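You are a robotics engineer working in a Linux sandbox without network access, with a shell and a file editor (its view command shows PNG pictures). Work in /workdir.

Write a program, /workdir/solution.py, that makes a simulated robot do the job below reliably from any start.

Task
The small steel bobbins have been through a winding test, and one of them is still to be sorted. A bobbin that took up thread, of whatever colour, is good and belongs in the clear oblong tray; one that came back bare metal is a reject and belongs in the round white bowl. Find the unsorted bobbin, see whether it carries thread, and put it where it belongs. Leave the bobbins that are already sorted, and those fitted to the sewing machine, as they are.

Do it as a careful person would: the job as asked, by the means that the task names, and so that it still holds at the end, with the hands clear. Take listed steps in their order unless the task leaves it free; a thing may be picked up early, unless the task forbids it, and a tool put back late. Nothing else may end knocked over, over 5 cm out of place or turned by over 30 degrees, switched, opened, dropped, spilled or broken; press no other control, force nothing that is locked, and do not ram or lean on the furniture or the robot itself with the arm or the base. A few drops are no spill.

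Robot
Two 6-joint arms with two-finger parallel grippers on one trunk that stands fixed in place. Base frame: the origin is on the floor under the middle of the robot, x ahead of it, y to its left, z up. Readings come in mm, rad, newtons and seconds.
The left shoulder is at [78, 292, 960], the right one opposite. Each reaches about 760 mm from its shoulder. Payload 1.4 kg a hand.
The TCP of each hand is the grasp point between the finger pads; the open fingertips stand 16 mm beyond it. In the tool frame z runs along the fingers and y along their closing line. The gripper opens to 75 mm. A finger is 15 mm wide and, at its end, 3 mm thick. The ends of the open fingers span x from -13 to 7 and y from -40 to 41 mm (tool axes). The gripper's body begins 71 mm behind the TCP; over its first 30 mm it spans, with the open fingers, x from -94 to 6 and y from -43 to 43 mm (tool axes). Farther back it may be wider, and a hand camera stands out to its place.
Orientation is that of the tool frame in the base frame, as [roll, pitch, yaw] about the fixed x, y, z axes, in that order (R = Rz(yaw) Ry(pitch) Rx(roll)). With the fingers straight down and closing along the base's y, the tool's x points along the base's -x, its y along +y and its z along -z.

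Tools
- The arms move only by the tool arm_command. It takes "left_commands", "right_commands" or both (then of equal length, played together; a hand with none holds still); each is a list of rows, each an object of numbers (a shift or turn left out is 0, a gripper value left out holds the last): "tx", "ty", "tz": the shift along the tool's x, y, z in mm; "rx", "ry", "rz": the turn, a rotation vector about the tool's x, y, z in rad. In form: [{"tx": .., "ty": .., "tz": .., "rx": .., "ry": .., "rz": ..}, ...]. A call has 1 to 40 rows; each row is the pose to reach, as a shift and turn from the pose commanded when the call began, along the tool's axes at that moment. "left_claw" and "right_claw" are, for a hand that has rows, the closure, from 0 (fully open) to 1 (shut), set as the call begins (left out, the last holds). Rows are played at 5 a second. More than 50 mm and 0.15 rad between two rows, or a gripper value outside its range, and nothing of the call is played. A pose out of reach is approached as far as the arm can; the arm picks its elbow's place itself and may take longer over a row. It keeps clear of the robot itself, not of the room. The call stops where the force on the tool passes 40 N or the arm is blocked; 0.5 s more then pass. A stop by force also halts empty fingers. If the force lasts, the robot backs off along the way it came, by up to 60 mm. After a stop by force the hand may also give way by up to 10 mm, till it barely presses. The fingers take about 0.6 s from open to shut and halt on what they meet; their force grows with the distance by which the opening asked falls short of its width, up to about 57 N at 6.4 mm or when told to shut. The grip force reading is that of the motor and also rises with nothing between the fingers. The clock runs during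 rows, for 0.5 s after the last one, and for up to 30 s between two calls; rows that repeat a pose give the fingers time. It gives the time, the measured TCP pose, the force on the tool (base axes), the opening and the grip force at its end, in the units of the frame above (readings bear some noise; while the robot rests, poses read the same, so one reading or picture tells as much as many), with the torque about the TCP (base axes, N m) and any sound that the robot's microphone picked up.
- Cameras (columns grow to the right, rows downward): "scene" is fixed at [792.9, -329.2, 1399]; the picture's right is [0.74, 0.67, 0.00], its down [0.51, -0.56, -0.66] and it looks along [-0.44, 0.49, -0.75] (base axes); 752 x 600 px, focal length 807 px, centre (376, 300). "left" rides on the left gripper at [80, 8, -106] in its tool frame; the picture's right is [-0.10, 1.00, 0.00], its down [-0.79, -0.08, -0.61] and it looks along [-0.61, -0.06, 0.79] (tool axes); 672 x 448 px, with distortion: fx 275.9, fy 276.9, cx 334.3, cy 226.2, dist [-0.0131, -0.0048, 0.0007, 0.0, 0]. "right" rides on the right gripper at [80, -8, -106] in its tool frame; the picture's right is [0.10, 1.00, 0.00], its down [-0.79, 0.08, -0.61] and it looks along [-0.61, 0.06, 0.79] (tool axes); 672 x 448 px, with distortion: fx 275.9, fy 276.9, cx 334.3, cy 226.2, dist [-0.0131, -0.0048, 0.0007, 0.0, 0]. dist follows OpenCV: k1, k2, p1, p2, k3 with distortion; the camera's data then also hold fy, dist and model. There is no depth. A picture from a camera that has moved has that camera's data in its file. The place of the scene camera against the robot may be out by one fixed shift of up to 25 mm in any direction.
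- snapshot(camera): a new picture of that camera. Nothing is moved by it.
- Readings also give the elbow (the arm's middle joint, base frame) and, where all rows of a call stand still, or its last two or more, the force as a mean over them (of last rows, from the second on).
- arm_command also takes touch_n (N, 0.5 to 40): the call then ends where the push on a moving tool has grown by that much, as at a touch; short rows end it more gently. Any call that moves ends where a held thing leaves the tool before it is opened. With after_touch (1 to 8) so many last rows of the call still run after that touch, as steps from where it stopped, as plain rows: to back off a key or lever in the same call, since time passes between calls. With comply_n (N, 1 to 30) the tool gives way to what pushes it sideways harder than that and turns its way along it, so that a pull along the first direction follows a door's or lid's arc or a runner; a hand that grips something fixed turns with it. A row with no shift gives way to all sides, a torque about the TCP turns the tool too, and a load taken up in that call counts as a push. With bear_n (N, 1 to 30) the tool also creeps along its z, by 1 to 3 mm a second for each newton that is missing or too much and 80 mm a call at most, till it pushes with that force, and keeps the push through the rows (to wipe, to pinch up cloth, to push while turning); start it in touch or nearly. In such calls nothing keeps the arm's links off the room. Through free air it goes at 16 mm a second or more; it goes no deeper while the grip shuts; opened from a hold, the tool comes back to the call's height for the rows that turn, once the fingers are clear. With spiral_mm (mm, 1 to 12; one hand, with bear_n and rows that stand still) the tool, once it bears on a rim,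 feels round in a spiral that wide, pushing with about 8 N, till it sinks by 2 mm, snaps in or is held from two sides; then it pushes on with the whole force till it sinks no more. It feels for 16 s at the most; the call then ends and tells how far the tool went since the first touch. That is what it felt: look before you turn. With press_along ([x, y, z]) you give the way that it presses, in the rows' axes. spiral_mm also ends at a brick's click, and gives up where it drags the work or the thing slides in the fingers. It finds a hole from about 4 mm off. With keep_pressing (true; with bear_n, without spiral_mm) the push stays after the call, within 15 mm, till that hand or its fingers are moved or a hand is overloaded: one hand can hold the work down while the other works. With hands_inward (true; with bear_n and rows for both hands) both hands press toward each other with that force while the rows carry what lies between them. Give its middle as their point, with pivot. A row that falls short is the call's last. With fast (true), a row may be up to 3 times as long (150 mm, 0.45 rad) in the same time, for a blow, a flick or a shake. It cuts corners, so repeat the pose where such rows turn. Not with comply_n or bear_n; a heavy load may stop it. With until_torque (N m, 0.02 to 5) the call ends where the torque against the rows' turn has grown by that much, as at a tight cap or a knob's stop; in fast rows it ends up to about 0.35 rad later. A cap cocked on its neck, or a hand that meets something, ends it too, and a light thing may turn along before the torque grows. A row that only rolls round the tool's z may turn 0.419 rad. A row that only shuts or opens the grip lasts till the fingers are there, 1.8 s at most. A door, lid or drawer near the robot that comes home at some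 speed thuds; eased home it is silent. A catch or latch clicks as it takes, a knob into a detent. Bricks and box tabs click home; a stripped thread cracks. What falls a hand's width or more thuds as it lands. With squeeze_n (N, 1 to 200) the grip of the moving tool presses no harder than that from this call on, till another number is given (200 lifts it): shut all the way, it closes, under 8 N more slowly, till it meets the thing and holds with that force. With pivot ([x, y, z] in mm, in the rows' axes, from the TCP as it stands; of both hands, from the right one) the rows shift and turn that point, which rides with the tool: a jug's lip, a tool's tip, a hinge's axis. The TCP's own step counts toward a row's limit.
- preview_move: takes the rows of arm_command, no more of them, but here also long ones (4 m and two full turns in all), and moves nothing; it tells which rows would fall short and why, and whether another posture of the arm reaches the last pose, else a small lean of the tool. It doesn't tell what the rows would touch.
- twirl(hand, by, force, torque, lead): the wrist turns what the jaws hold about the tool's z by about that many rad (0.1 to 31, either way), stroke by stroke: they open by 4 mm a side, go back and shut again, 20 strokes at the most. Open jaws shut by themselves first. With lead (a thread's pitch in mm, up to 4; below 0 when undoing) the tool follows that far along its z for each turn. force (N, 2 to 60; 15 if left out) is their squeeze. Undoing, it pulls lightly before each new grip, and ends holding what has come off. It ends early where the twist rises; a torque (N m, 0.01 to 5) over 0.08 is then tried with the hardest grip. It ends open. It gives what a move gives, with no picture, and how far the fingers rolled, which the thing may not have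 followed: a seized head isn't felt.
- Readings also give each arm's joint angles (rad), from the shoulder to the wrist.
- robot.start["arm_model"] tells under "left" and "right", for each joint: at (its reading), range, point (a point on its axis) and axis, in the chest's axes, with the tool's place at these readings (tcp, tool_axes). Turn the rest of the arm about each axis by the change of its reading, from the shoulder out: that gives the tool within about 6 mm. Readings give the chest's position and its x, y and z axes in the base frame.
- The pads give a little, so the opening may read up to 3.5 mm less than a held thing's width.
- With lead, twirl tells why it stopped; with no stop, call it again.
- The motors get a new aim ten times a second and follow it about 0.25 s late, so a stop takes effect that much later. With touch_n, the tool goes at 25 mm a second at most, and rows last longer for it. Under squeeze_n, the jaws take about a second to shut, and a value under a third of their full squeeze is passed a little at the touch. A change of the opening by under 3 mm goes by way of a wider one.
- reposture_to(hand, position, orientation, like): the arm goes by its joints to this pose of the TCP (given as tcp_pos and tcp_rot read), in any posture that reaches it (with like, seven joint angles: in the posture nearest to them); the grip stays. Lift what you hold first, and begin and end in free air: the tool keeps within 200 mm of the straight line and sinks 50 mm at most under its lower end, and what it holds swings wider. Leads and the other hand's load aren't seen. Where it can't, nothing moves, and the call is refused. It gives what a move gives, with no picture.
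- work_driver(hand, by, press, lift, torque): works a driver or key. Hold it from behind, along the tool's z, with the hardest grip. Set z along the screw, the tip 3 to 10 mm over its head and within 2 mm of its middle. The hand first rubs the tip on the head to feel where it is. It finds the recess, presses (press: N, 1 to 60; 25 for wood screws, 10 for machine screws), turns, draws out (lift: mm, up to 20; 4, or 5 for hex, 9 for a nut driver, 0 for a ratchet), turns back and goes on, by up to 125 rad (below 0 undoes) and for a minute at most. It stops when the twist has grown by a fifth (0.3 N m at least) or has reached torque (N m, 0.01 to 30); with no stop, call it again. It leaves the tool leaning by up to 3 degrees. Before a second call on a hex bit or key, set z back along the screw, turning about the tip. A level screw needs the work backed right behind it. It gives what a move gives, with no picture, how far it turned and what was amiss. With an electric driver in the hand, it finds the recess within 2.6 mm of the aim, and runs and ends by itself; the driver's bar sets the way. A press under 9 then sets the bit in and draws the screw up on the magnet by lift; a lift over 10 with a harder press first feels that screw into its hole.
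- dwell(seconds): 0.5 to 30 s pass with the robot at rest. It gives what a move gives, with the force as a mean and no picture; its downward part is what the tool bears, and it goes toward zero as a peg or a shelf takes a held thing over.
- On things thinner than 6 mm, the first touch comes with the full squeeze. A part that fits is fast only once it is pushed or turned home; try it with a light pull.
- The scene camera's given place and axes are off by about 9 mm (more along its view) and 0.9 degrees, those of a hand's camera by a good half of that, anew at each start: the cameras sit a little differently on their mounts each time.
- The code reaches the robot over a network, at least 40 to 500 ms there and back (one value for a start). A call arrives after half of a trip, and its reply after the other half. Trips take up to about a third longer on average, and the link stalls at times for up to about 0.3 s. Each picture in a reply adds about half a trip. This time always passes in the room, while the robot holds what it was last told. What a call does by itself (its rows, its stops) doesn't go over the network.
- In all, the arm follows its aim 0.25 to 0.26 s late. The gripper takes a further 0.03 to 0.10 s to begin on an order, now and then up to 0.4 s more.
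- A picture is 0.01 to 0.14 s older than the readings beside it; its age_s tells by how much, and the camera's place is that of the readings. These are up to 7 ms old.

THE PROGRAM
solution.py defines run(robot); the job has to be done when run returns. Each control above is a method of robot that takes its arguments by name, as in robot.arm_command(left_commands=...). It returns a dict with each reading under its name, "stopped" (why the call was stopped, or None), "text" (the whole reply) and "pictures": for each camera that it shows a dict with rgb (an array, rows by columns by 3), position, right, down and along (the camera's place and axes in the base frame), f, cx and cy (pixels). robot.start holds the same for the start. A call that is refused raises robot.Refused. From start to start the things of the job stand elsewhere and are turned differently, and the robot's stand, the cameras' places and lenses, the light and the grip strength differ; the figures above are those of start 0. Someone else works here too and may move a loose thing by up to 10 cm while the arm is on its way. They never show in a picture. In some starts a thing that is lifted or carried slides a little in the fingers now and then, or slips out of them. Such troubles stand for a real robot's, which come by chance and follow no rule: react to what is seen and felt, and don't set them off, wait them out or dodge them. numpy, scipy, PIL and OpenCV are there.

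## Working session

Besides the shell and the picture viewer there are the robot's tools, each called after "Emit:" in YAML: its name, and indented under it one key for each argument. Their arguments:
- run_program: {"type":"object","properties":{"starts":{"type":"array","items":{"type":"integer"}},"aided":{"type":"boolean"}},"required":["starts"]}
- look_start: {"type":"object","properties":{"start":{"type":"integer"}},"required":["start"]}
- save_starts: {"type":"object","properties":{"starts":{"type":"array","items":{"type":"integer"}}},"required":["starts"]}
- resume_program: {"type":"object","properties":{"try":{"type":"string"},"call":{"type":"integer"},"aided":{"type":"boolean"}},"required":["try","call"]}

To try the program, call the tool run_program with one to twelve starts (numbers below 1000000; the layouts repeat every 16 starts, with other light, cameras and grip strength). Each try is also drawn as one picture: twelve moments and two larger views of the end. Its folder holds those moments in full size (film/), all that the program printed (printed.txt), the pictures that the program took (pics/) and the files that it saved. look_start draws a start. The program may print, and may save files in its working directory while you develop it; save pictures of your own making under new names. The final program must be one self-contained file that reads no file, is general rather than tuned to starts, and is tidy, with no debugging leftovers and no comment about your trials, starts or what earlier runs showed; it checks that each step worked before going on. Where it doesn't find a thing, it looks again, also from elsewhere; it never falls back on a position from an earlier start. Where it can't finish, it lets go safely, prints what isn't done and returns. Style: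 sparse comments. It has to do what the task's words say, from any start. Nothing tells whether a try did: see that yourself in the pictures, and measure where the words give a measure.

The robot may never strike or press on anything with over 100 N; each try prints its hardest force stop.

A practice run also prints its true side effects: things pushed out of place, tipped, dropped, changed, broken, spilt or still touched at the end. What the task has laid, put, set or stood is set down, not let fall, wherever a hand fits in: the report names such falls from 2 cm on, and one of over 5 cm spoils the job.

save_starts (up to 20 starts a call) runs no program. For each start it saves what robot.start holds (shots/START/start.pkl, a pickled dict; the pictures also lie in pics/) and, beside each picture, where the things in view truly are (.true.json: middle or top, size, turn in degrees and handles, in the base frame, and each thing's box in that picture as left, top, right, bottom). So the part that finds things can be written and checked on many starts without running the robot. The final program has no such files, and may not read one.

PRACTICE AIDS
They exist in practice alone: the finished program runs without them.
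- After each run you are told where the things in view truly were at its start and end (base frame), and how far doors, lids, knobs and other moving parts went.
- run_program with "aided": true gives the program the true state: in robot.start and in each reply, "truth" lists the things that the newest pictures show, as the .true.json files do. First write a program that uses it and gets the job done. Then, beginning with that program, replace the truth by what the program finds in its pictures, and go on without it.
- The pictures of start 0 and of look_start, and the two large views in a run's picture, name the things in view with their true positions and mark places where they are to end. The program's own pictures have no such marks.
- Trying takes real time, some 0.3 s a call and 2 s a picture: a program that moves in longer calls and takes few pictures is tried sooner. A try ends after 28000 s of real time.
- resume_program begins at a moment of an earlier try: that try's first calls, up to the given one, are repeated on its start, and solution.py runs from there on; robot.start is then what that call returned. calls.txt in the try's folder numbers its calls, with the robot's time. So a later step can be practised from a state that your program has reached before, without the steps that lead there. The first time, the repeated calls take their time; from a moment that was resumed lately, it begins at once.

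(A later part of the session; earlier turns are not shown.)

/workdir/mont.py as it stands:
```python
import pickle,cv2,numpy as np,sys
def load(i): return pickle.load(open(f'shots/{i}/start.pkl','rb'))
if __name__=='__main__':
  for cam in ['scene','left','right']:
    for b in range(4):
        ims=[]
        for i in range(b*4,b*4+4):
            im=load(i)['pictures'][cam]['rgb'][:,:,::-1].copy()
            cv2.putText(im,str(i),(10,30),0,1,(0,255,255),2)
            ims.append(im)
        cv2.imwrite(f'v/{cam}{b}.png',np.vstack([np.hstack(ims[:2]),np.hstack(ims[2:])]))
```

View /workdir/v/scene0.png

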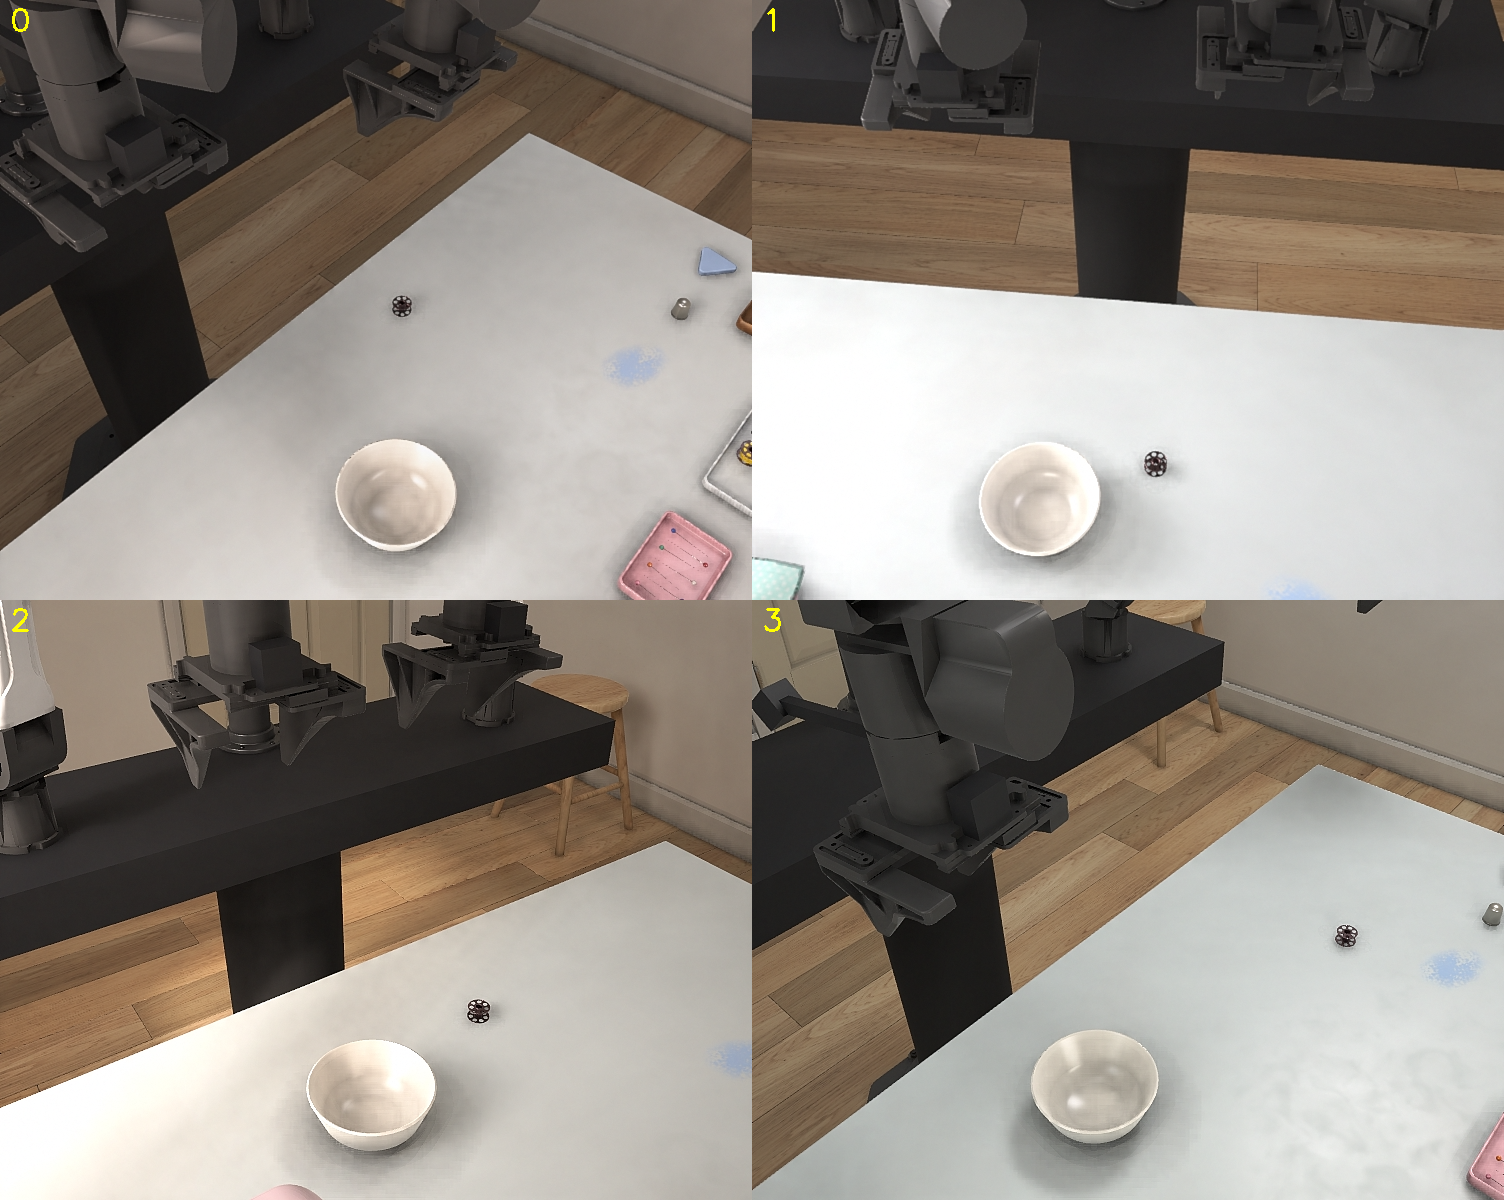

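View /workdir/v/scene1.png

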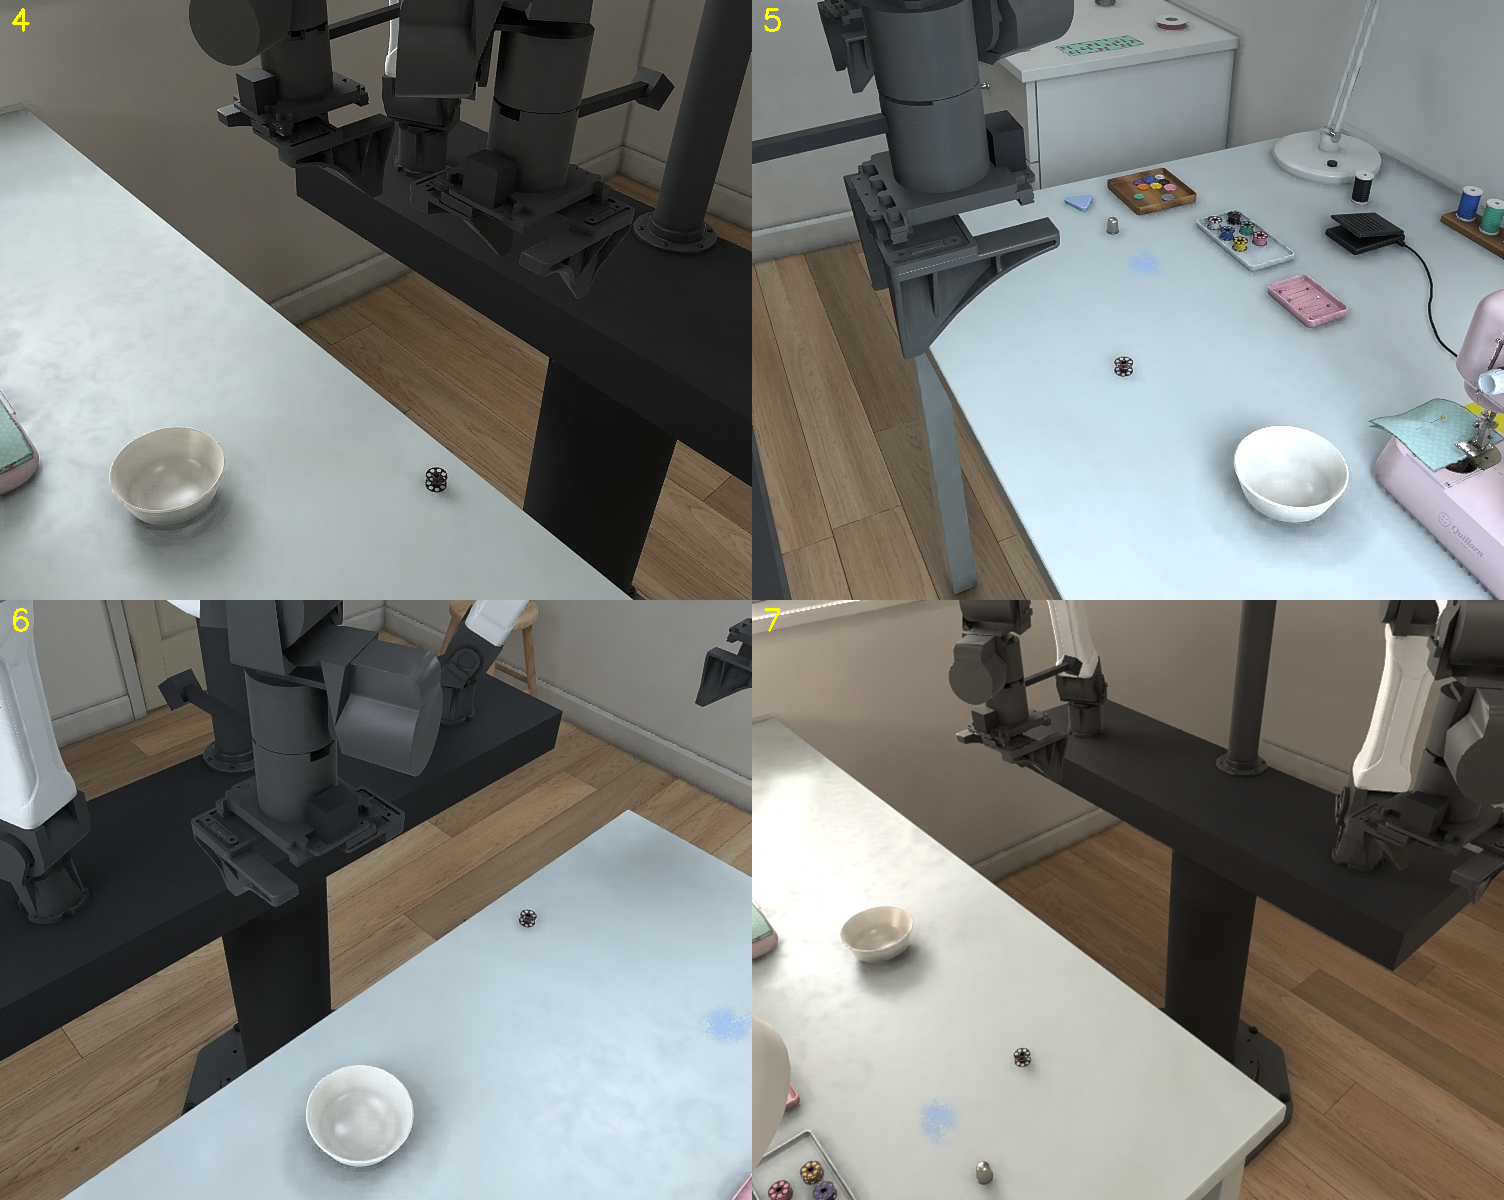

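View /workdir/v/scene2.png

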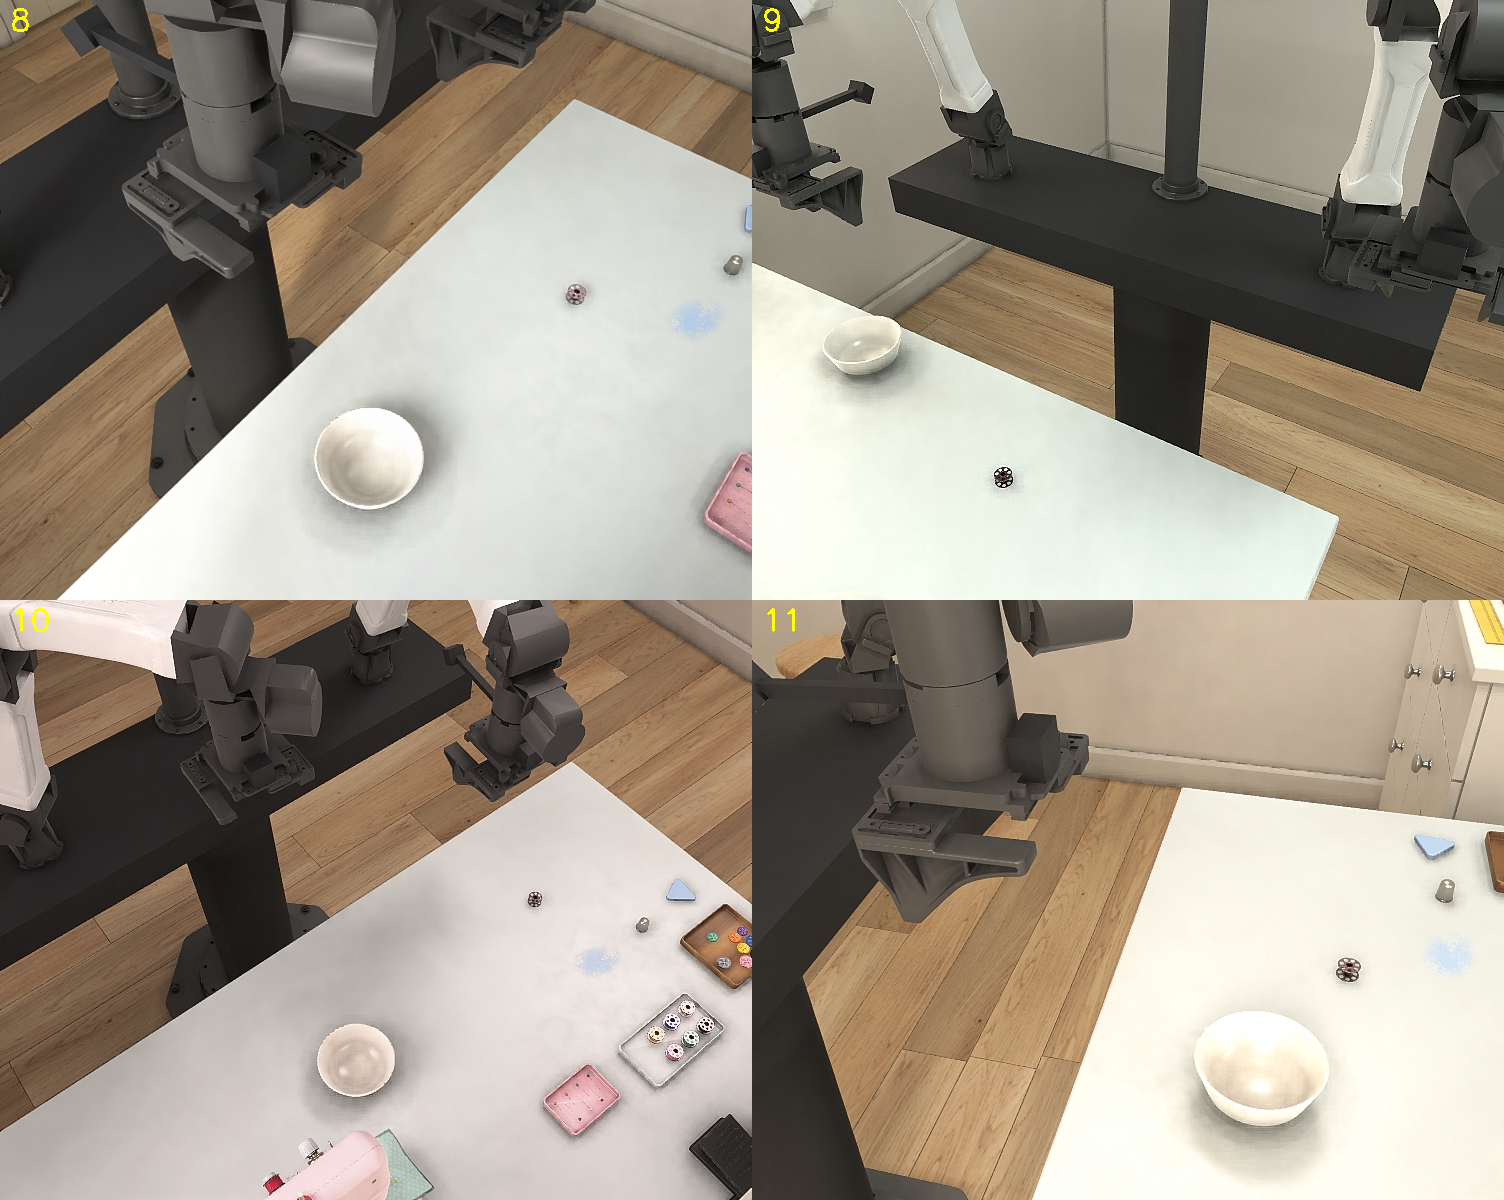

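View /workdir/v/scene3.png

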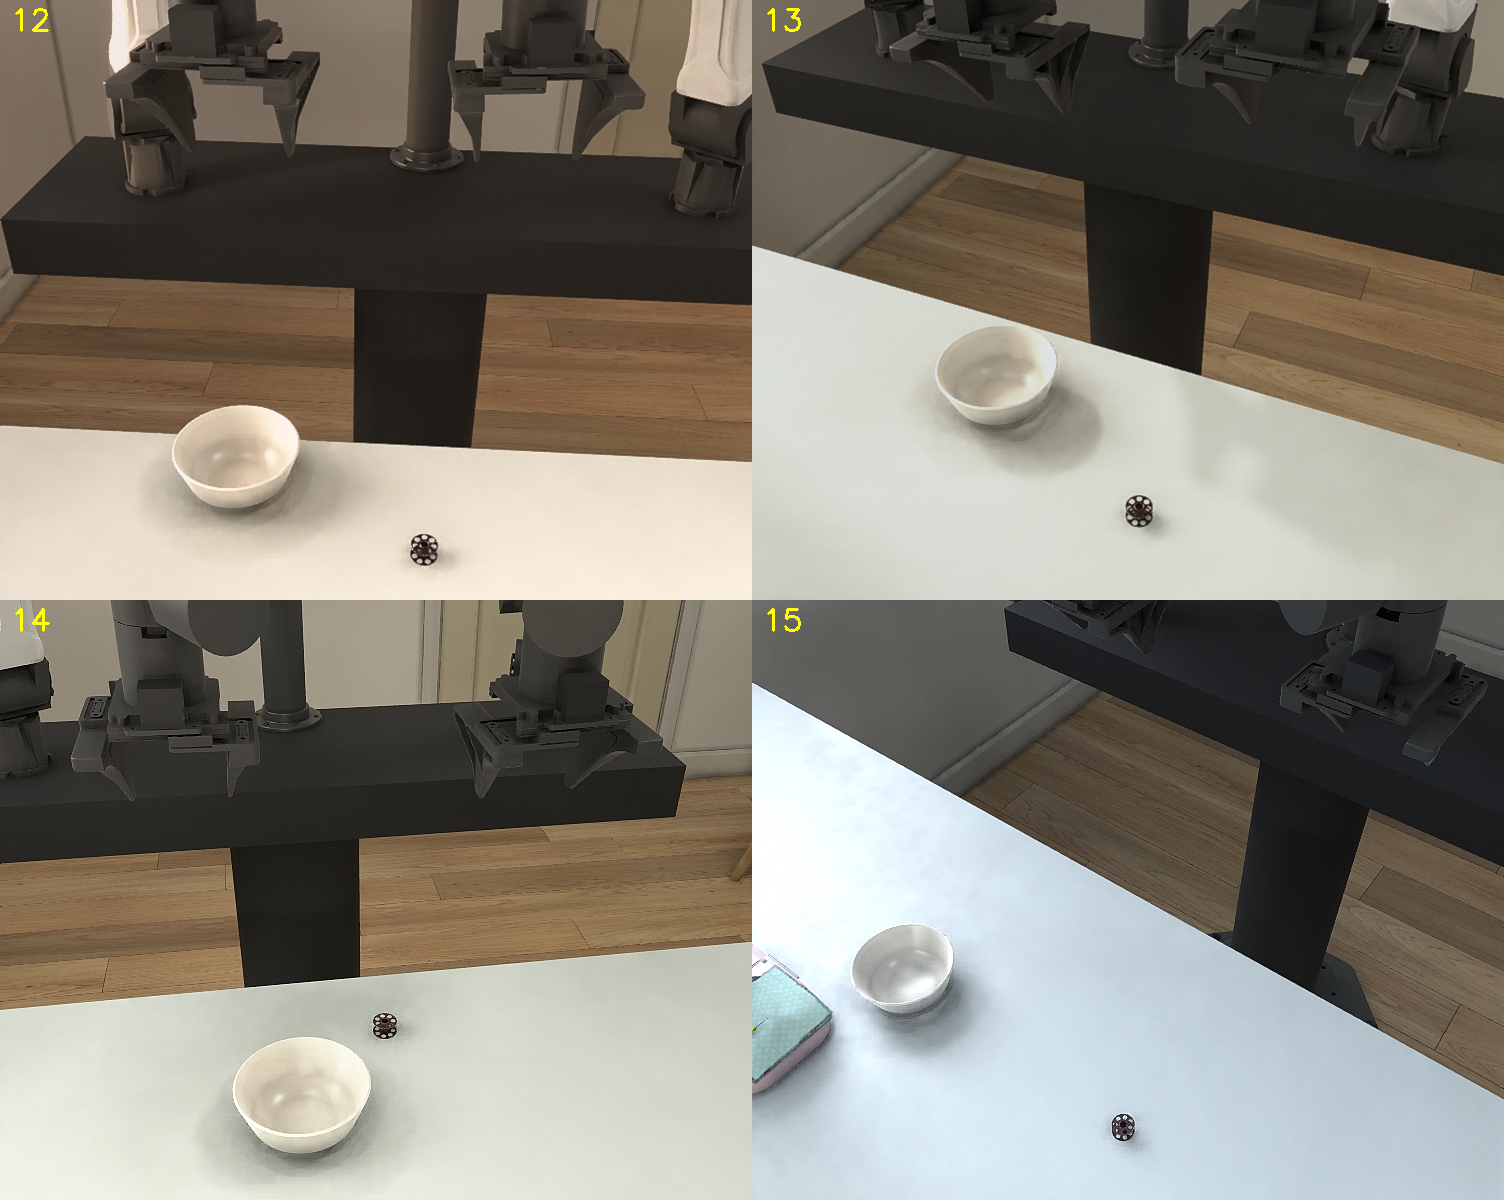

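```bash
cd /workdir; cat > tr.py <<'E'
import json,pickle
def truth(i):
    d={}
    for c in ['scene','left','right']:
        for t in json.load(open(f'shots/{i}/pics/000_{c}.true.json'))['things']:
            k=t['name']+('_top' if 'top' in t else '')
            d.setdefault(k,dict(t,seen=[]))
            if 'box' in t: d[k]['seen'].append(c)
    return d
if __name__=='__main__':
  for i in range(16):
    s=pickle.load(open(f'shots/{i}/start.pkl','rb'))
    print('==',i,s['left_tcp_pos'],s['right_tcp_pos'],s['chest position'],s['pictures']['scene']['position'])
    for k,t in truth(i).items():
        if k in('thread tension knob','thread take-up lever','spindle cap','top thread bobbin'): continue
        print('   ',k,t.get('centre',t.get('top')),t.get('size'),t.get('yaw'),t.get('tilt'),t.get('foot_top_z'),''.join(c[0] for c in t['seen']))
E
python3 tr.py
```

```text
== 0 [361.6, 154.9, 948.2] [309.8, -125.5, 984.1] [-0.1, 0.1, 959.9] [ 792.9 -329.2 1399. ]
    empty bobbin [428.0, 101.0, 756.0] [20.0, 20.0, 11.0] -45.0 0 [750.0, 761.0] slr
    bead bowl_top [576.0, -81.0, 754.0] [44.0, 44.0] 51.0 None None 
    bead bowl [576.0, -81.0, 771.0] [100.0, 98.0, 41.0] 51.0 0 [750.0, 791.0] slr
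    thimble [650.0, 290.0, 760.0] [18.0, 17.0, 21.0] -90.0 0 [750.0, 771.0] sr
    marking chalk [648.0, 381.0, 753.0] [43.0, 39.0, 7.0] -70.0 0 [750.0, 757.0] sr
    bobbin cover [684.0, -270.0, 802.0] None None None None l
== 1 [299.3, 145.2, 994.9] [315.2, -108.2, 968.9] [-0.1, 0.1, 960.0] [ 868.2   73.5 1423.5]
    empty bobbin [536.0, 70.0, 756.0] [20.0, 20.0, 11.0] 95.0 0 [750.0, 761.0] sl
    bead bowl_top [591.0, -23.0, 754.0] [44.0, 44.0] 16.0 None None 
    bead bowl [591.0, -23.0, 771.0] [100.0, 98.0, 41.0] 16.0 0 [750.0, 791.0] slr
    bobbin cover [684.0, -270.0, 802.0] None None None None l
    dotted fabric piece [711.0, -236.0, 802.0] None None None None slr
    floral fabric piece [712.0, -235.0, 800.0] None None None None sr
== 2 [263.2, 70.1, 979.2] [292.8, -159.0, 994.6] [0.1, -0.1, 960.1] [ 836.  -393.1 1252.8]
    empty bobbin [429.0, -9.0, 756.0] [20.0, 20.0, 11.0] -170.0 0 [750.0, 761.0] slr
    bead bowl_top [479.0, -158.0, 754.0] [44.0, 44.0] -126.0 None None 
    bead bowl [479.0, -158.0, 771.0] [100.0, 98.0, 41.0] -126.0 0 [750.0, 791.0] slr
    dotted fabric piece [661.0, -286.0, 802.0] None None None None r
    floral fabric piece [662.0, -285.0, 800.0] None None None None r
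    thimble [600.0, 240.0, 760.0] [18.0, 17.0, 21.0] -90.0 0 [750.0, 771.0] r
    sewing light button [634.0, -442.0, 930.0] None None None None lr
== 3 [342.8, 502.6, 948.5] [378.4, -236.3, 947.2] [0.2, 0.1, 959.9] [ 786.  -480.4 1318.7]
    empty bobbin [551.0, 116.0, 756.0] [20.0, 20.0, 11.0] 147.0 0 [750.0, 761.0] slr
    bead bowl_top [498.0, -195.0, 754.0] [44.0, 44.0] -73.0 None None 
    bead bowl [498.0, -195.0, 771.0] [100.0, 98.0, 41.0] -73.0 0 [750.0, 791.0] sr
    dotted fabric piece [711.0, -286.0, 802.0] None None None None r
    floral fabric piece [712.0, -285.0, 800.0] None None None None r
    sewing light button [684.0, -442.0, 930.0] None None None None r
    sewing machine [714.0, -371.0, 879.0] [228.0, 115.0, 258.0] -90.0 0 [750.0, 1008.0] r
    bobbin winder spindle [722.0, -432.0, 974.0] None None None None r
    marking chalk [648.0, 331.0, 753.0] [43.0, 39.0, 7.0] -70.0 0 [750.0, 757.0] r
    handwheel [716.0, -493.0, 908.0] None None None None r
    thimble [650.0, 240.0, 760.0] [18.0, 17.0, 21.0] -90.0 0 [750.0, 771.0] sr
== 4 [267.7, 61.4, 982.2] [299.0, -145.9, 991.2] [0.1, -0.0, 960.1] [ 707.7  397.4 1325.7]
    empty bobbin [340.0, 29.0, 756.0] [20.0, 20.0, 11.0] -100.0 0 [750.0, 761.0] slr
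    bead bowl_top [534.0, -110.0, 754.0] [44.0, 44.0] 172.0 None None 
    bead bowl [534.0, -110.0, 771.0] [100.0, 98.0, 41.0] 172.0 0 [750.0, 791.0] slr
    bobbin cover [634.0, -270.0, 802.0] None None None None sr
    dotted fabric piece [661.0, -236.0, 802.0] None None None None sr
    sewing light button [635.0, -392.0, 930.0] None None None None r
    floral fabric piece [662.0, -235.0, 800.0] None None None None sr
    start and stop button [621.0, -400.0, 854.0] None None None None l
    bobbin winder spindle [672.0, -382.0, 974.0] None None None None r
    sewing machine [664.0, -321.0, 879.0] [228.0, 115.0, 258.0] -90.0 0 [750.0, 1008.0] slr
== 5 [373.4, 448.6, 949.6] [276.2, -186.4, 1012.2] [-0.1, -0.0, 960.0] [ 187.1 -618.7 1324.8]
    empty bobbin [525.0, -31.0, 756.0] [20.0, 20.0, 11.0] 84.0 0 [750.0, 761.0] slr
    bead bowl_top [573.0, -254.0, 754.0] [44.0, 44.0] 118.0 None None 
    marking chalk [648.0, 331.0, 753.0] [43.0, 39.0, 7.0] -70.0 0 [750.0, 757.0] slr
    bead bowl [573.0, -254.0, 771.0] [100.0, 98.0, 41.0] 118.0 0 [750.0, 791.0] sr
    thimble [650.0, 240.0, 760.0] [18.0, 17.0, 21.0] -90.0 0 [750.0, 771.0] sr
    green sewing button [726.0, 304.0, 755.0] [15.0, 14.0, 3.0] -32.0 0 [754.0, 757.0] sr
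    purple sewing button [746.0, 345.0, 755.0] [15.0, 14.0, 3.0] -66.0 0 [754.0, 757.0] sl
    orange sewing button [746.0, 328.0, 755.0] [18.0, 17.0, 3.0] -6.0 0 [754.0, 757.0] slr
    button tray [750.0, 310.0, 757.0] [100.0, 100.0, 14.0] -90.0 0 [750.0, 764.0] slr
== 6 [338.1, 509.3, 948.8] [286.8, -169.9, 996.7] [-0.1, -0.0, 960.0] [ 701.9 -414.9 1409. ]
    empty bobbin [352.0, 151.0, 756.0] [20.0, 20.0, 11.0] 149.0 0 [750.0, 761.0] slr
    bead bowl_top [428.0, -192.0, 754.0] [44.0, 44.0] -52.0 None None 
    bead bowl [428.0, -192.0, 771.0] [100.0, 98.0, 41.0] -52.0 0 [750.0, 791.0] sr
    marking chalk [598.0, 381.0, 753.0] [43.0, 39.0, 7.0] -70.0 0 [750.0, 757.0] lr
    thimble [600.0, 290.0, 760.0] [18.0, 17.0, 21.0] -90.0 0 [750.0, 771.0] r
    bobbin cover [634.0, -270.0, 802.0] None None None None r
    green sewing button [676.0, 354.0, 755.0] [15.0, 14.0, 3.0] -32.0 0 [754.0, 757.0] r
    purple sewing button [696.0, 395.0, 755.0] [15.0, 14.0, 3.0] -66.0 0 [754.0, 757.0] lr
    needle bar [670.0, -271.0, 854.0] None None None None r
    orange sewing button [696.0, 378.0, 755.0] [18.0, 17.0, 3.0] -6.0 0 [754.0, 757.0] lr
    dotted fabric piece [661.0, -236.0, 802.0] None None None None lr
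    floral fabric piece [662.0, -235.0, 800.0] None None None None lr
    button tray [700.0, 360.0, 757.0] [100.0, 100.0, 14.0] -90.0 0 [750.0, 764.0] lr
    blue sewing button [716.0, 393.0, 755.0] [20.0, 19.0, 3.0] -43.0 0 [754.0, 757.0] lr
    presser foot [675.0, -271.0, 820.0] None None None None r
    bobbin winder spindle [672.0, -382.0, 974.0] None None None None r
== 7 [252.1, 478.1, 1017.9] [318.8, -95.7, 947.9] [0.1, 0.1, 960.1] [ 854.4  665.8 1419.8]
    empty bobbin [581.0, 193.0, 756.0] [20.0, 20.0, 11.0] 103.0 0 [750.0, 761.0] s
    bead bowl_top [608.0, -108.0, 754.0] [44.0, 44.0] 145.0 None None 
    bead bowl [608.0, -108.0, 771.0] [100.0, 98.0, 41.0] 145.0 0 [750.0, 791.0] slr
== 8 [297.8, 153.8, 986.3] [290.1, -163.6, 1012.5] [-0.1, -0.1, 960.0] [ 630.2 -374.8 1428.3]
    empty bobbin [481.0, 141.0, 756.0] [20.0, 20.0, 11.0] 12.0 0 [750.0, 761.0] slr
    bead bowl_top [437.0, -167.0, 754.0] [44.0, 44.0] 72.0 None None 
    bead bowl [437.0, -167.0, 771.0] [100.0, 98.0, 41.0] 72.0 0 [750.0, 791.0] slr
    thimble [600.0, 290.0, 760.0] [18.0, 17.0, 21.0] -90.0 0 [750.0, 771.0] sr
    bobbin cover [634.0, -270.0, 802.0] None None None None lr
    sewing light button [635.0, -392.0, 930.0] None None None None l
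    needle bar [670.0, -271.0, 854.0] None None None None l
    speed switch [628.0, -401.0, 905.0] None None None None l
    dotted fabric piece [661.0, -236.0, 802.0] None None None None lr
    floral fabric piece [662.0, -235.0, 800.0] None None None None r
    start and stop button [621.0, -400.0, 854.0] None None None None l
    marking chalk [598.0, 381.0, 753.0] [43.0, 39.0, 7.0] -70.0 0 [750.0, 757.0] sr
    bobbin winder spindle [672.0, -382.0, 974.0] None None None None lr
== 9 [288.6, 425.4, 1013.5] [377.4, -280.7, 947.8] [-0.1, 0.1, 959.9] [ 877.7  426.7 1392.9]
    empty bobbin [495.0, 60.0, 756.0] [20.0, 20.0, 11.0] -64.0 0 [750.0, 761.0] slr
    bead bowl_top [428.0, -225.0, 754.0] [44.0, 44.0] 132.0 None None 
    bead bowl [428.0, -225.0, 771.0] [100.0, 98.0, 41.0] 132.0 0 [750.0, 791.0] slr
    bobbin cover [684.0, -320.0, 802.0] None None None None lr
    needle bar [720.0, -321.0, 854.0] None None None None l
    dotted fabric piece [711.0, -286.0, 802.0] None None None None lr
    floral fabric piece [712.0, -285.0, 800.0] None None None None lr
    sewing machine [714.0, -371.0, 879.0] [228.0, 115.0, 258.0] -90.0 0 [750.0, 1008.0] lr
    presser foot [725.0, -321.0, 820.0] None None None None lr
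    bobbin winder spindle [722.0, -432.0, 974.0] None None None None r
    presser foot lever [758.0, -323.0, 859.0] None None None None l
    handwheel [716.0, -493.0, 908.0] None None None None r
    lint brush [641.0, -566.0, 754.0] [92.0, 12.0, 8.0] -82.0 0 [750.0, 758.0] r
== 10 [385.9, 233.8, 947.5] [262.8, -66.6, 1009.2] [-0.1, 0.1, 960.1] [ 926.8 -348.6 1787.7]
    empty bobbin [519.0, 250.0, 756.0] [20.0, 20.0, 11.0] 81.0 0 [750.0, 761.0] slr
    bead bowl_top [569.0, -121.0, 754.0] [44.0, 44.0] -132.0 None None 
    thimble [650.0, 340.0, 760.0] [18.0, 17.0, 21.0] -90.0 0 [750.0, 771.0] sr
    marking chalk [648.0, 431.0, 753.0] [43.0, 39.0, 7.0] -70.0 0 [750.0, 757.0] slr
    bead bowl [569.0, -121.0, 771.0] [100.0, 98.0, 41.0] -132.0 0 [750.0, 791.0] slr
    green sewing button [726.0, 404.0, 755.0] [15.0, 14.0, 3.0] -32.0 0 [754.0, 757.0] sr
    bobbin of blue thread [779.0, 252.0, 760.0] [20.0, 20.0, 11.0] -68.0 0 [754.0, 765.0] s
    bobbin of yellow thread [779.0, 221.0, 760.0] [20.0, 20.0, 11.0] -42.0 0 [754.0, 765.0] s
    bobbin of white thread [779.0, 283.0, 760.0] [20.0, 20.0, 11.0] -46.0 0 [754.0, 765.0] s
    button tray [750.0, 410.0, 757.0] [100.0, 100.0, 14.0] -90.0 0 [750.0, 764.0] sr
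    grey sewing button [763.0, 383.0, 755.0] [20.0, 19.0, 3.0] -46.0 0 [754.0, 757.0] sr
== 11 [256.2, 471.2, 995.0] [317.1, -94.0, 947.6] [0.2, 0.1, 959.9] [ 546.1 -468.4 1273.2]
    empty bobbin [607.0, 100.0, 756.0] [20.0, 20.0, 11.0] 118.0 0 [750.0, 761.0] s
    bead bowl_top [541.0, -55.0, 754.0] [44.0, 44.0] -99.0 None None 
    bead bowl [541.0, -55.0, 771.0] [100.0, 98.0, 41.0] -99.0 0 [750.0, 791.0] slr
== 12 [266.0, 66.5, 1002.5] [295.3, -154.6, 1006.5] [-0.0, -0.0, 960.1] [ 891.2  -22.2 1228.5]
    empty bobbin [472.0, 2.0, 756.0] [20.0, 20.0, 11.0] 129.0 0 [750.0, 761.0] sl
    bead bowl_top [407.0, -148.0, 754.0] [44.0, 44.0] 77.0 None None 
    bead bowl [407.0, -148.0, 771.0] [100.0, 98.0, 41.0] 77.0 0 [750.0, 791.0] slr
== 13 [314.2, 239.7, 994.3] [270.9, -18.4, 948.1] [0.0, -0.0, 959.9] [ 849.   338.  1283.2]
    empty bobbin [508.0, 197.0, 756.0] [20.0, 20.0, 11.0] 99.0 0 [750.0, 761.0] sl
    bead bowl_top [444.0, 44.0, 754.0] [44.0, 44.0] 44.0 None None 
    bead bowl [444.0, 44.0, 771.0] [100.0, 98.0, 41.0] 44.0 0 [750.0, 791.0] slr
    thimble [650.0, 340.0, 760.0] [18.0, 17.0, 21.0] -90.0 0 [750.0, 771.0] l
    marking chalk [648.0, 431.0, 753.0] [43.0, 39.0, 7.0] -70.0 0 [750.0, 757.0] r
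== 14 [354.6, 174.8, 948.2] [320.8, -96.5, 947.8] [-0.1, -0.1, 960.1] [ 949.6  -54.5 1235.8]
    empty bobbin [429.0, 50.0, 756.0] [20.0, 20.0, 11.0] 85.0 0 [750.0, 761.0] slr
    bead bowl_top [521.0, -26.0, 754.0] [44.0, 44.0] 179.0 None None 
    bead bowl [521.0, -26.0, 771.0] [100.0, 98.0, 41.0] 179.0 0 [750.0, 791.0] slr
    thimble [650.0, 290.0, 760.0] [18.0, 17.0, 21.0] -90.0 0 [750.0, 771.0] lr
    marking chalk [648.0, 381.0, 753.0] [43.0, 39.0, 7.0] -70.0 0 [750.0, 757.0] r
    bobbin cover [684.0, -270.0, 802.0] None None None None l
    dotted fabric piece [711.0, -236.0, 802.0] None None None None lr
    floral fabric piece [712.0, -235.0, 800.0] None None None None lr
    needle bar [720.0, -271.0, 854.0] None None None None l
== 15 [294.5, 156.3, 997.4] [309.5, -122.6, 1005.1] [0.1, -0.0, 959.9] [ 879.9  292.5 1423.5]
    empty bobbin [633.0, 125.0, 756.0] [20.0, 20.0, 11.0] 152.0 0 [750.0, 761.0] sl
    bead bowl_top [638.0, -140.0, 754.0] [44.0, 44.0] 89.0 None None 
    bead bowl [638.0, -140.0, 771.0] [100.0, 98.0, 41.0] 89.0 0 [750.0, 791.0] sr
```

View /workdir/v/left1.png

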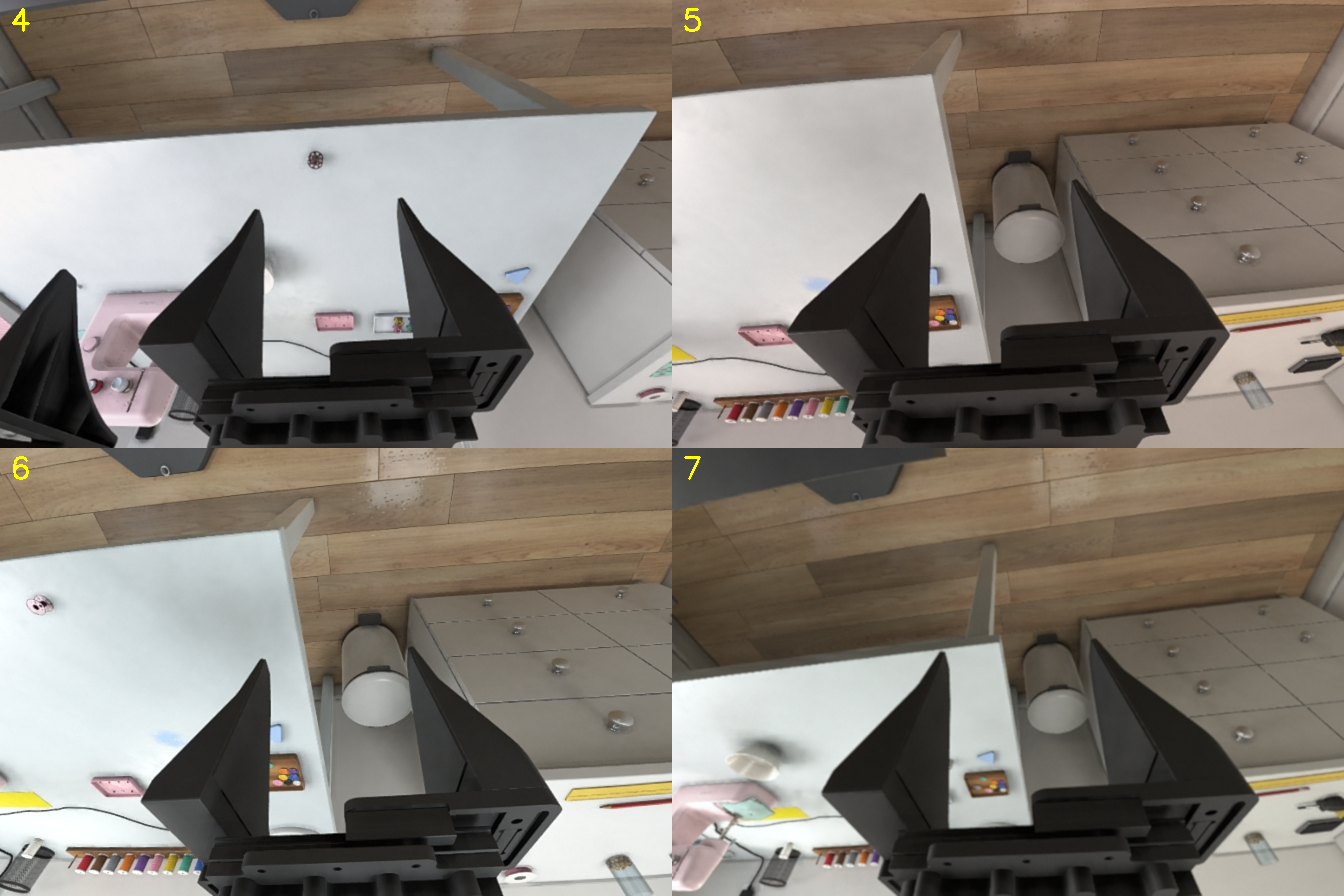

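```bash
cd /workdir; cat > z.py <<'E'
import json,cv2,numpy as np
from mont import load
tiles=[]
for i in range(16):
    s=load(i)
    t=[t for t in json.load(open(f'shots/{i}/pics/000_scene.true.json'))['things'] if t['name']=='empty bobbin'][0]
    b=t['box'];cx=(b[0]+b[2])//2;cy=(b[1]+b[3])//2
    im=cv2.getRectSubPix(s['pictures']['scene']['rgb'][:,:,::-1].copy(),(44,44),(cx,cy))
    im=cv2.resize(im,None,fx=5,fy=5,interpolation=cv2.INTER_CUBIC);cv2.putText(im,str(i),(5,20),0,.6,(0,0,255),2)
    tiles.append(im)
a=np.vstack([np.hstack(tiles[k*6:k*6+6]+[np.zeros_like(tiles[0])]*(6-len(tiles[k*6:k*6+6]))) for k in range(3)])
s=load(10)['pictures']['scene']['rgb'][380:500,610:742,::-1]
s5=load(5)['pictures']['scene']['rgb'][180:300,425:557,::-1]
b=cv2.resize(np.hstack([s,s5]),None,fx=5,fy=5,interpolation=cv2.INTER_CUBIC)
cv2.imwrite('v/z.png',np.vstack([a,b]))
E
python3 z.py
```

```text
(no output)
```

View /workdir/v/z.png

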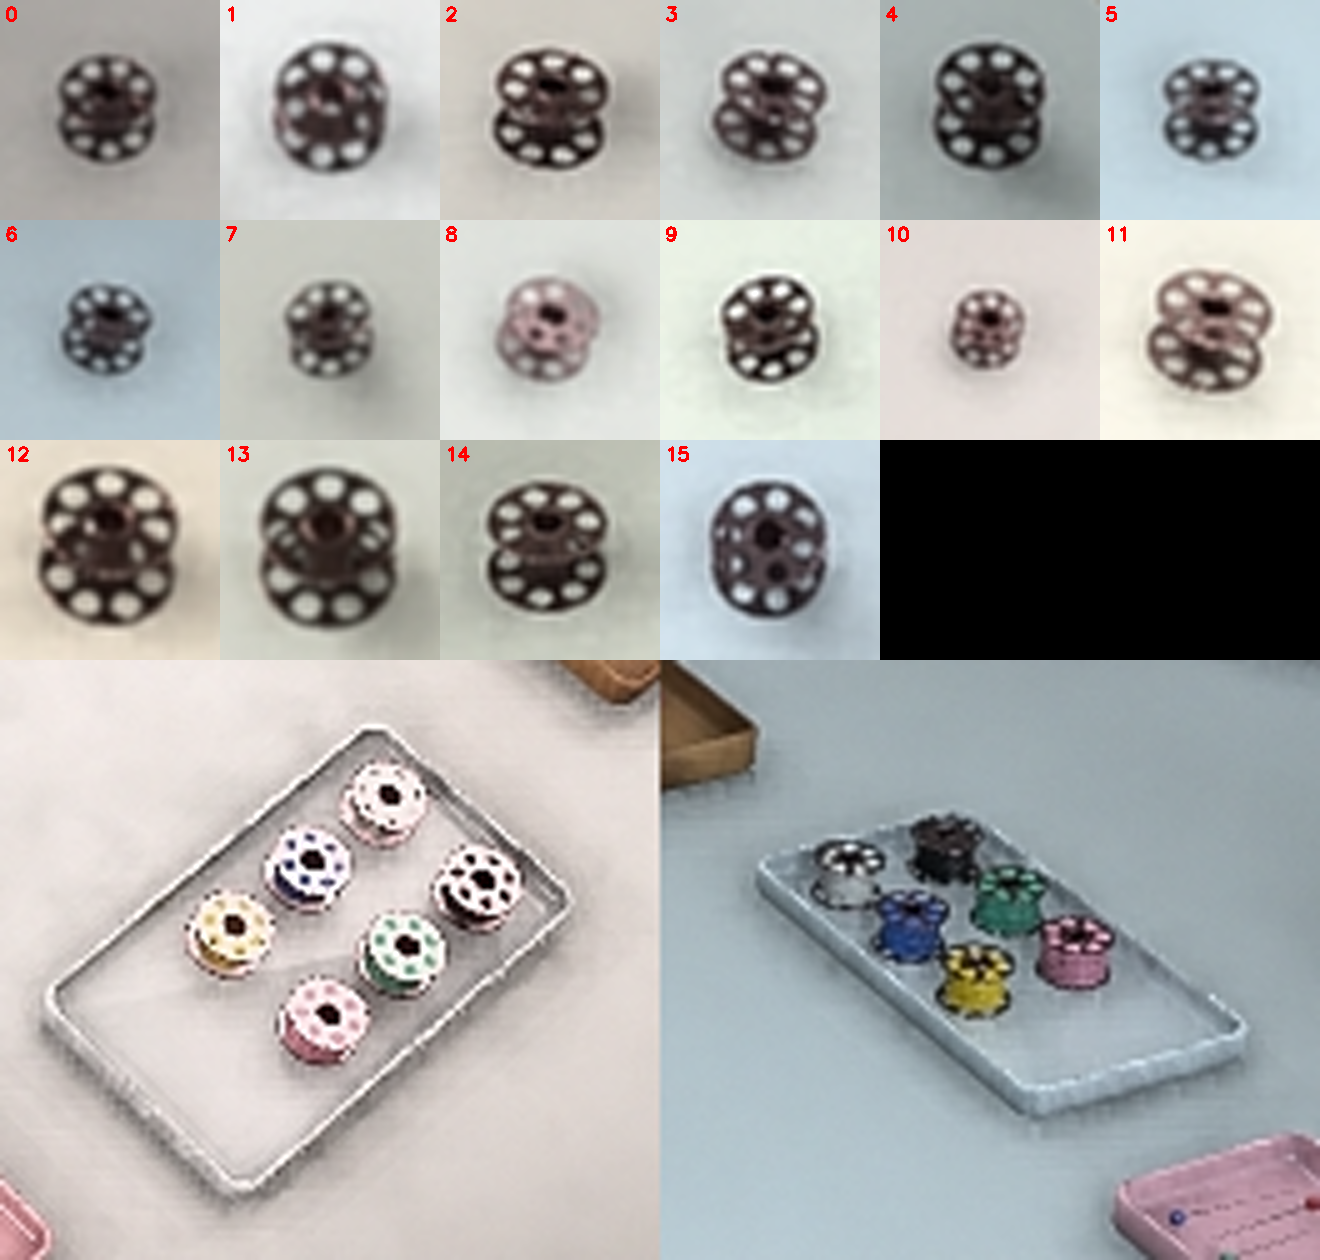

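```bash
cd /workdir; cat > kin.py <<'E'
import numpy as np
from scipy.spatial.transform import Rotation as Rot
from scipy.optimize import least_squares
from mont import load
def fk(m,q,chest=np.array([0,0,960.])):
    R=np.eye(3);t=np.zeros(3);pts=[]
    for p,a,q0,qi in zip(m['point'],m['axis'],m['at'],q):
        p=np.array(p);a=np.array(a)
        pts.append(R@p+t+chest)
        r=Rot.from_rotvec(a*(qi-q0)).as_matrix()
        t=t+R@(p-r@p);R=R@r
    return R@np.array(m['tcp'])+t+chest,R@np.array(m['tool_axes']).T,pts
def toolR(az,tilt,roll=0):
    return Rot.from_euler('z',az).as_matrix()@Rot.from_euler('y',-tilt).as_matrix()@np.diag([-1,1,-1.])@Rot.from_euler('z',roll).as_matrix()
def ik(m,p,R,q0=None):
    idx=[0,1,3,4,5,6];rg=np.array(m['range'])[idx]
    def full(x): q=np.zeros(7);q[idx]=x;return q
    def f(x):
        pp,RR,_=fk(m,full(x));return np.r_[pp-p,200*Rot.from_matrix(RR@R.T).as_rotvec()]
    r=least_squares(f,np.array(q0 if q0 is not None else m['at'])[idx],bounds=(rg[:,0],rg[:,1]))
    return full(r.x),np.linalg.norm(r.fun)
if __name__=='__main__':
    s=load(0)
    m=s['arm_model']['left']
    for i in [3,7]:
        s2=load(i)
        for h in ['left','right']:
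            p,R,_=fk(s['arm_model'][h],s2[h+'_joint angles']);print(p.round(1),s2[h+'_tcp_pos'],np.abs(R-Rot.from_euler('xyz',s2[h+'_tcp_rot']).as_matrix()).max())
    for z in [765,830,900]:
      for tilt in [-10,0,10,20,30,35,40,45,50,60,70]:
        ok=[]
        for r in range(150,800,10):
            q,e=ik(m,np.array([60+r,300,z]),toolR(0,np.radians(tilt)))
            if e<0.5: ok.append((r,q))
        R=toolR(0,np.radians(tilt))
        print(z,tilt,ok[0][0],ok[-1][0],[ (r,q[3].round(2)) for r,q in ok[-1:-6:-2]],'cam',(R@[80,8,-106]).round(0))
E
python3 kin.py
```

```text
[342.5 502.7 949. ] [342.8, 502.6, 948.5] 0.0017984245426758555
[ 378.5 -236.5  947.1] [378.4, -236.3, 947.2] 0.0015218124013792501
[ 252.4  478.1 1018.2] [252.1, 478.1, 1017.9] 0.000917582864216766
[318.8 -95.6 947.6] [318.8, -95.7, 947.9] 0.002530739217887098
765 -10 150 450 [(450, np.float64(0.31)), (430, np.float64(0.8)), (410, np.float64(1.03))] cam [-60.   8. 118.]
765 0 150 490 [(490, np.float64(0.31)), (470, np.float64(0.8)), (450, np.float64(1.03))] cam [-80.   8. 106.]
765 10 150 530 [(530, np.float64(0.43)), (510, np.float64(0.83)), (490, np.float64(1.05))] cam [-97.   8.  90.]
765 20 150 570 [(570, np.float64(0.52)), (550, np.float64(0.87)), (530, np.float64(1.08))] cam [-111.    8.   72.]
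765 30 180 610 [(610, np.float64(0.57)), (590, np.float64(0.89)), (570, np.float64(1.1))] cam [-122.    8.   52.]
765 35 210 630 [(630, np.float64(0.58)), (610, np.float64(0.89)), (590, np.float64(1.1))] cam [-126.    8.   41.]
765 40 230 650 [(650, np.float64(0.56)), (630, np.float64(0.89)), (610, np.float64(1.1))] cam [-129.    8.   30.]
765 45 250 670 [(670, np.float64(0.52)), (650, np.float64(0.87)), (630, np.float64(1.08))] cam [-132.    8.   18.]
765 50 260 690 [(690, np.float64(0.42)), (670, np.float64(0.83)), (650, np.float64(1.05))] cam [-133.    8.    7.]
765 60 310 720 [(720, np.float64(0.37)), (700, np.float64(0.81)), (680, np.float64(1.04))] cam [-132.    8.  -16.]
765 70 410 740 [(740, np.float64(0.42)), (720, np.float64(0.82)), (700, np.float64(1.05))] cam [-127.    8.  -39.]
830 -10 150 430 [(430, np.float64(0.66)), (410, np.float64(0.94)), (390, np.float64(1.13))] cam [-60.   8. 118.]
830 0 150 480 [(480, np.float64(0.32)), (460, np.float64(0.8)), (440, np.float64(1.03))] cam [-80.   8. 106.]
830 10 150 520 [(520, np.float64(0.41)), (500, np.float64(0.82)), (480, np.float64(1.04))] cam [-97.   8.  90.]
830 20 150 560 [(560, np.float64(0.52)), (540, np.float64(0.86)), (520, np.float64(1.07))] cam [-111.    8.   72.]
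830 30 150 600 [(600, np.float64(0.6)), (580, np.float64(0.9)), (560, np.float64(1.11))] cam [-122.    8.   52.]
830 35 150 630 [(630, np.float64(0.24)), (610, np.float64(0.79)), (590, np.float64(1.02))] cam [-126.    8.   41.]
830 40 160 650 [(650, np.float64(0.32)), (630, np.float64(0.8)), (610, np.float64(1.03))] cam [-129.    8.   30.]
830 45 210 670 [(670, np.float64(0.3)), (650, np.float64(0.8)), (630, np.float64(1.03))] cam [-132.    8.   18.]
830 50 240 680 [(680, np.float64(0.61)), (660, np.float64(0.91)), (640, np.float64(1.11))] cam [-133.    8.    7.]
830 60 290 720 [(720, np.float64(0.4)), (700, np.float64(0.82)), (680, np.float64(1.05))] cam [-132.    8.  -16.]
830 70 320 740 [(740, np.float64(0.57)), (720, np.float64(0.89)), (700, np.float64(1.1))] cam [-127.    8.  -39.]
900 -10 150 390 [(390, np.float64(0.94)), (370, np.float64(1.12)), (350, np.float64(1.28))] cam [-60.   8. 118.]
900 0 150 450 [(450, np.float64(0.62)), (430, np.float64(0.9)), (410, np.float64(1.09))] cam [-80.   8. 106.]
900 10 150 500 [(500, np.float64(0.34)), (480, np.float64(0.79)), (460, np.float64(1.01))] cam [-97.   8.  90.]
900 20 150 540 [(540, np.float64(0.49)), (520, np.float64(0.84)), (500, np.float64(1.05))] cam [-111.    8.   72.]
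900 30 150 590 [(590, np.float64(0.24)), (570, np.float64(0.78)), (550, np.float64(1.0))] cam [-122.    8.   52.]
900 35 150 610 [(610, np.float64(0.41)), (590, np.float64(0.81)), (570, np.float64(1.03))] cam [-126.    8.   41.]
900 40 150 630 [(630, np.float64(0.49)), (610, np.float64(0.84)), (590, np.float64(1.05))] cam [-129.    8.   30.]
900 45 150 650 [(650, np.float64(0.53)), (630, np.float64(0.86)), (610, np.float64(1.07))] cam [-132.    8.   18.]
900 50 150 670 [(670, np.float64(0.54)), (650, np.float64(0.87)), (630, np.float64(1.08))] cam [-133.    8.    7.]
900 60 180 710 [(710, np.float64(0.45)), (690, np.float64(0.83)), (670, np.float64(1.05))] cam [-132.    8.  -16.]
900 70 290 740 [(740, np.float64(0.46)), (720, np.float64(0.84)), (700, np.float64(1.06))] cam [-127.    8.  -39.]
```

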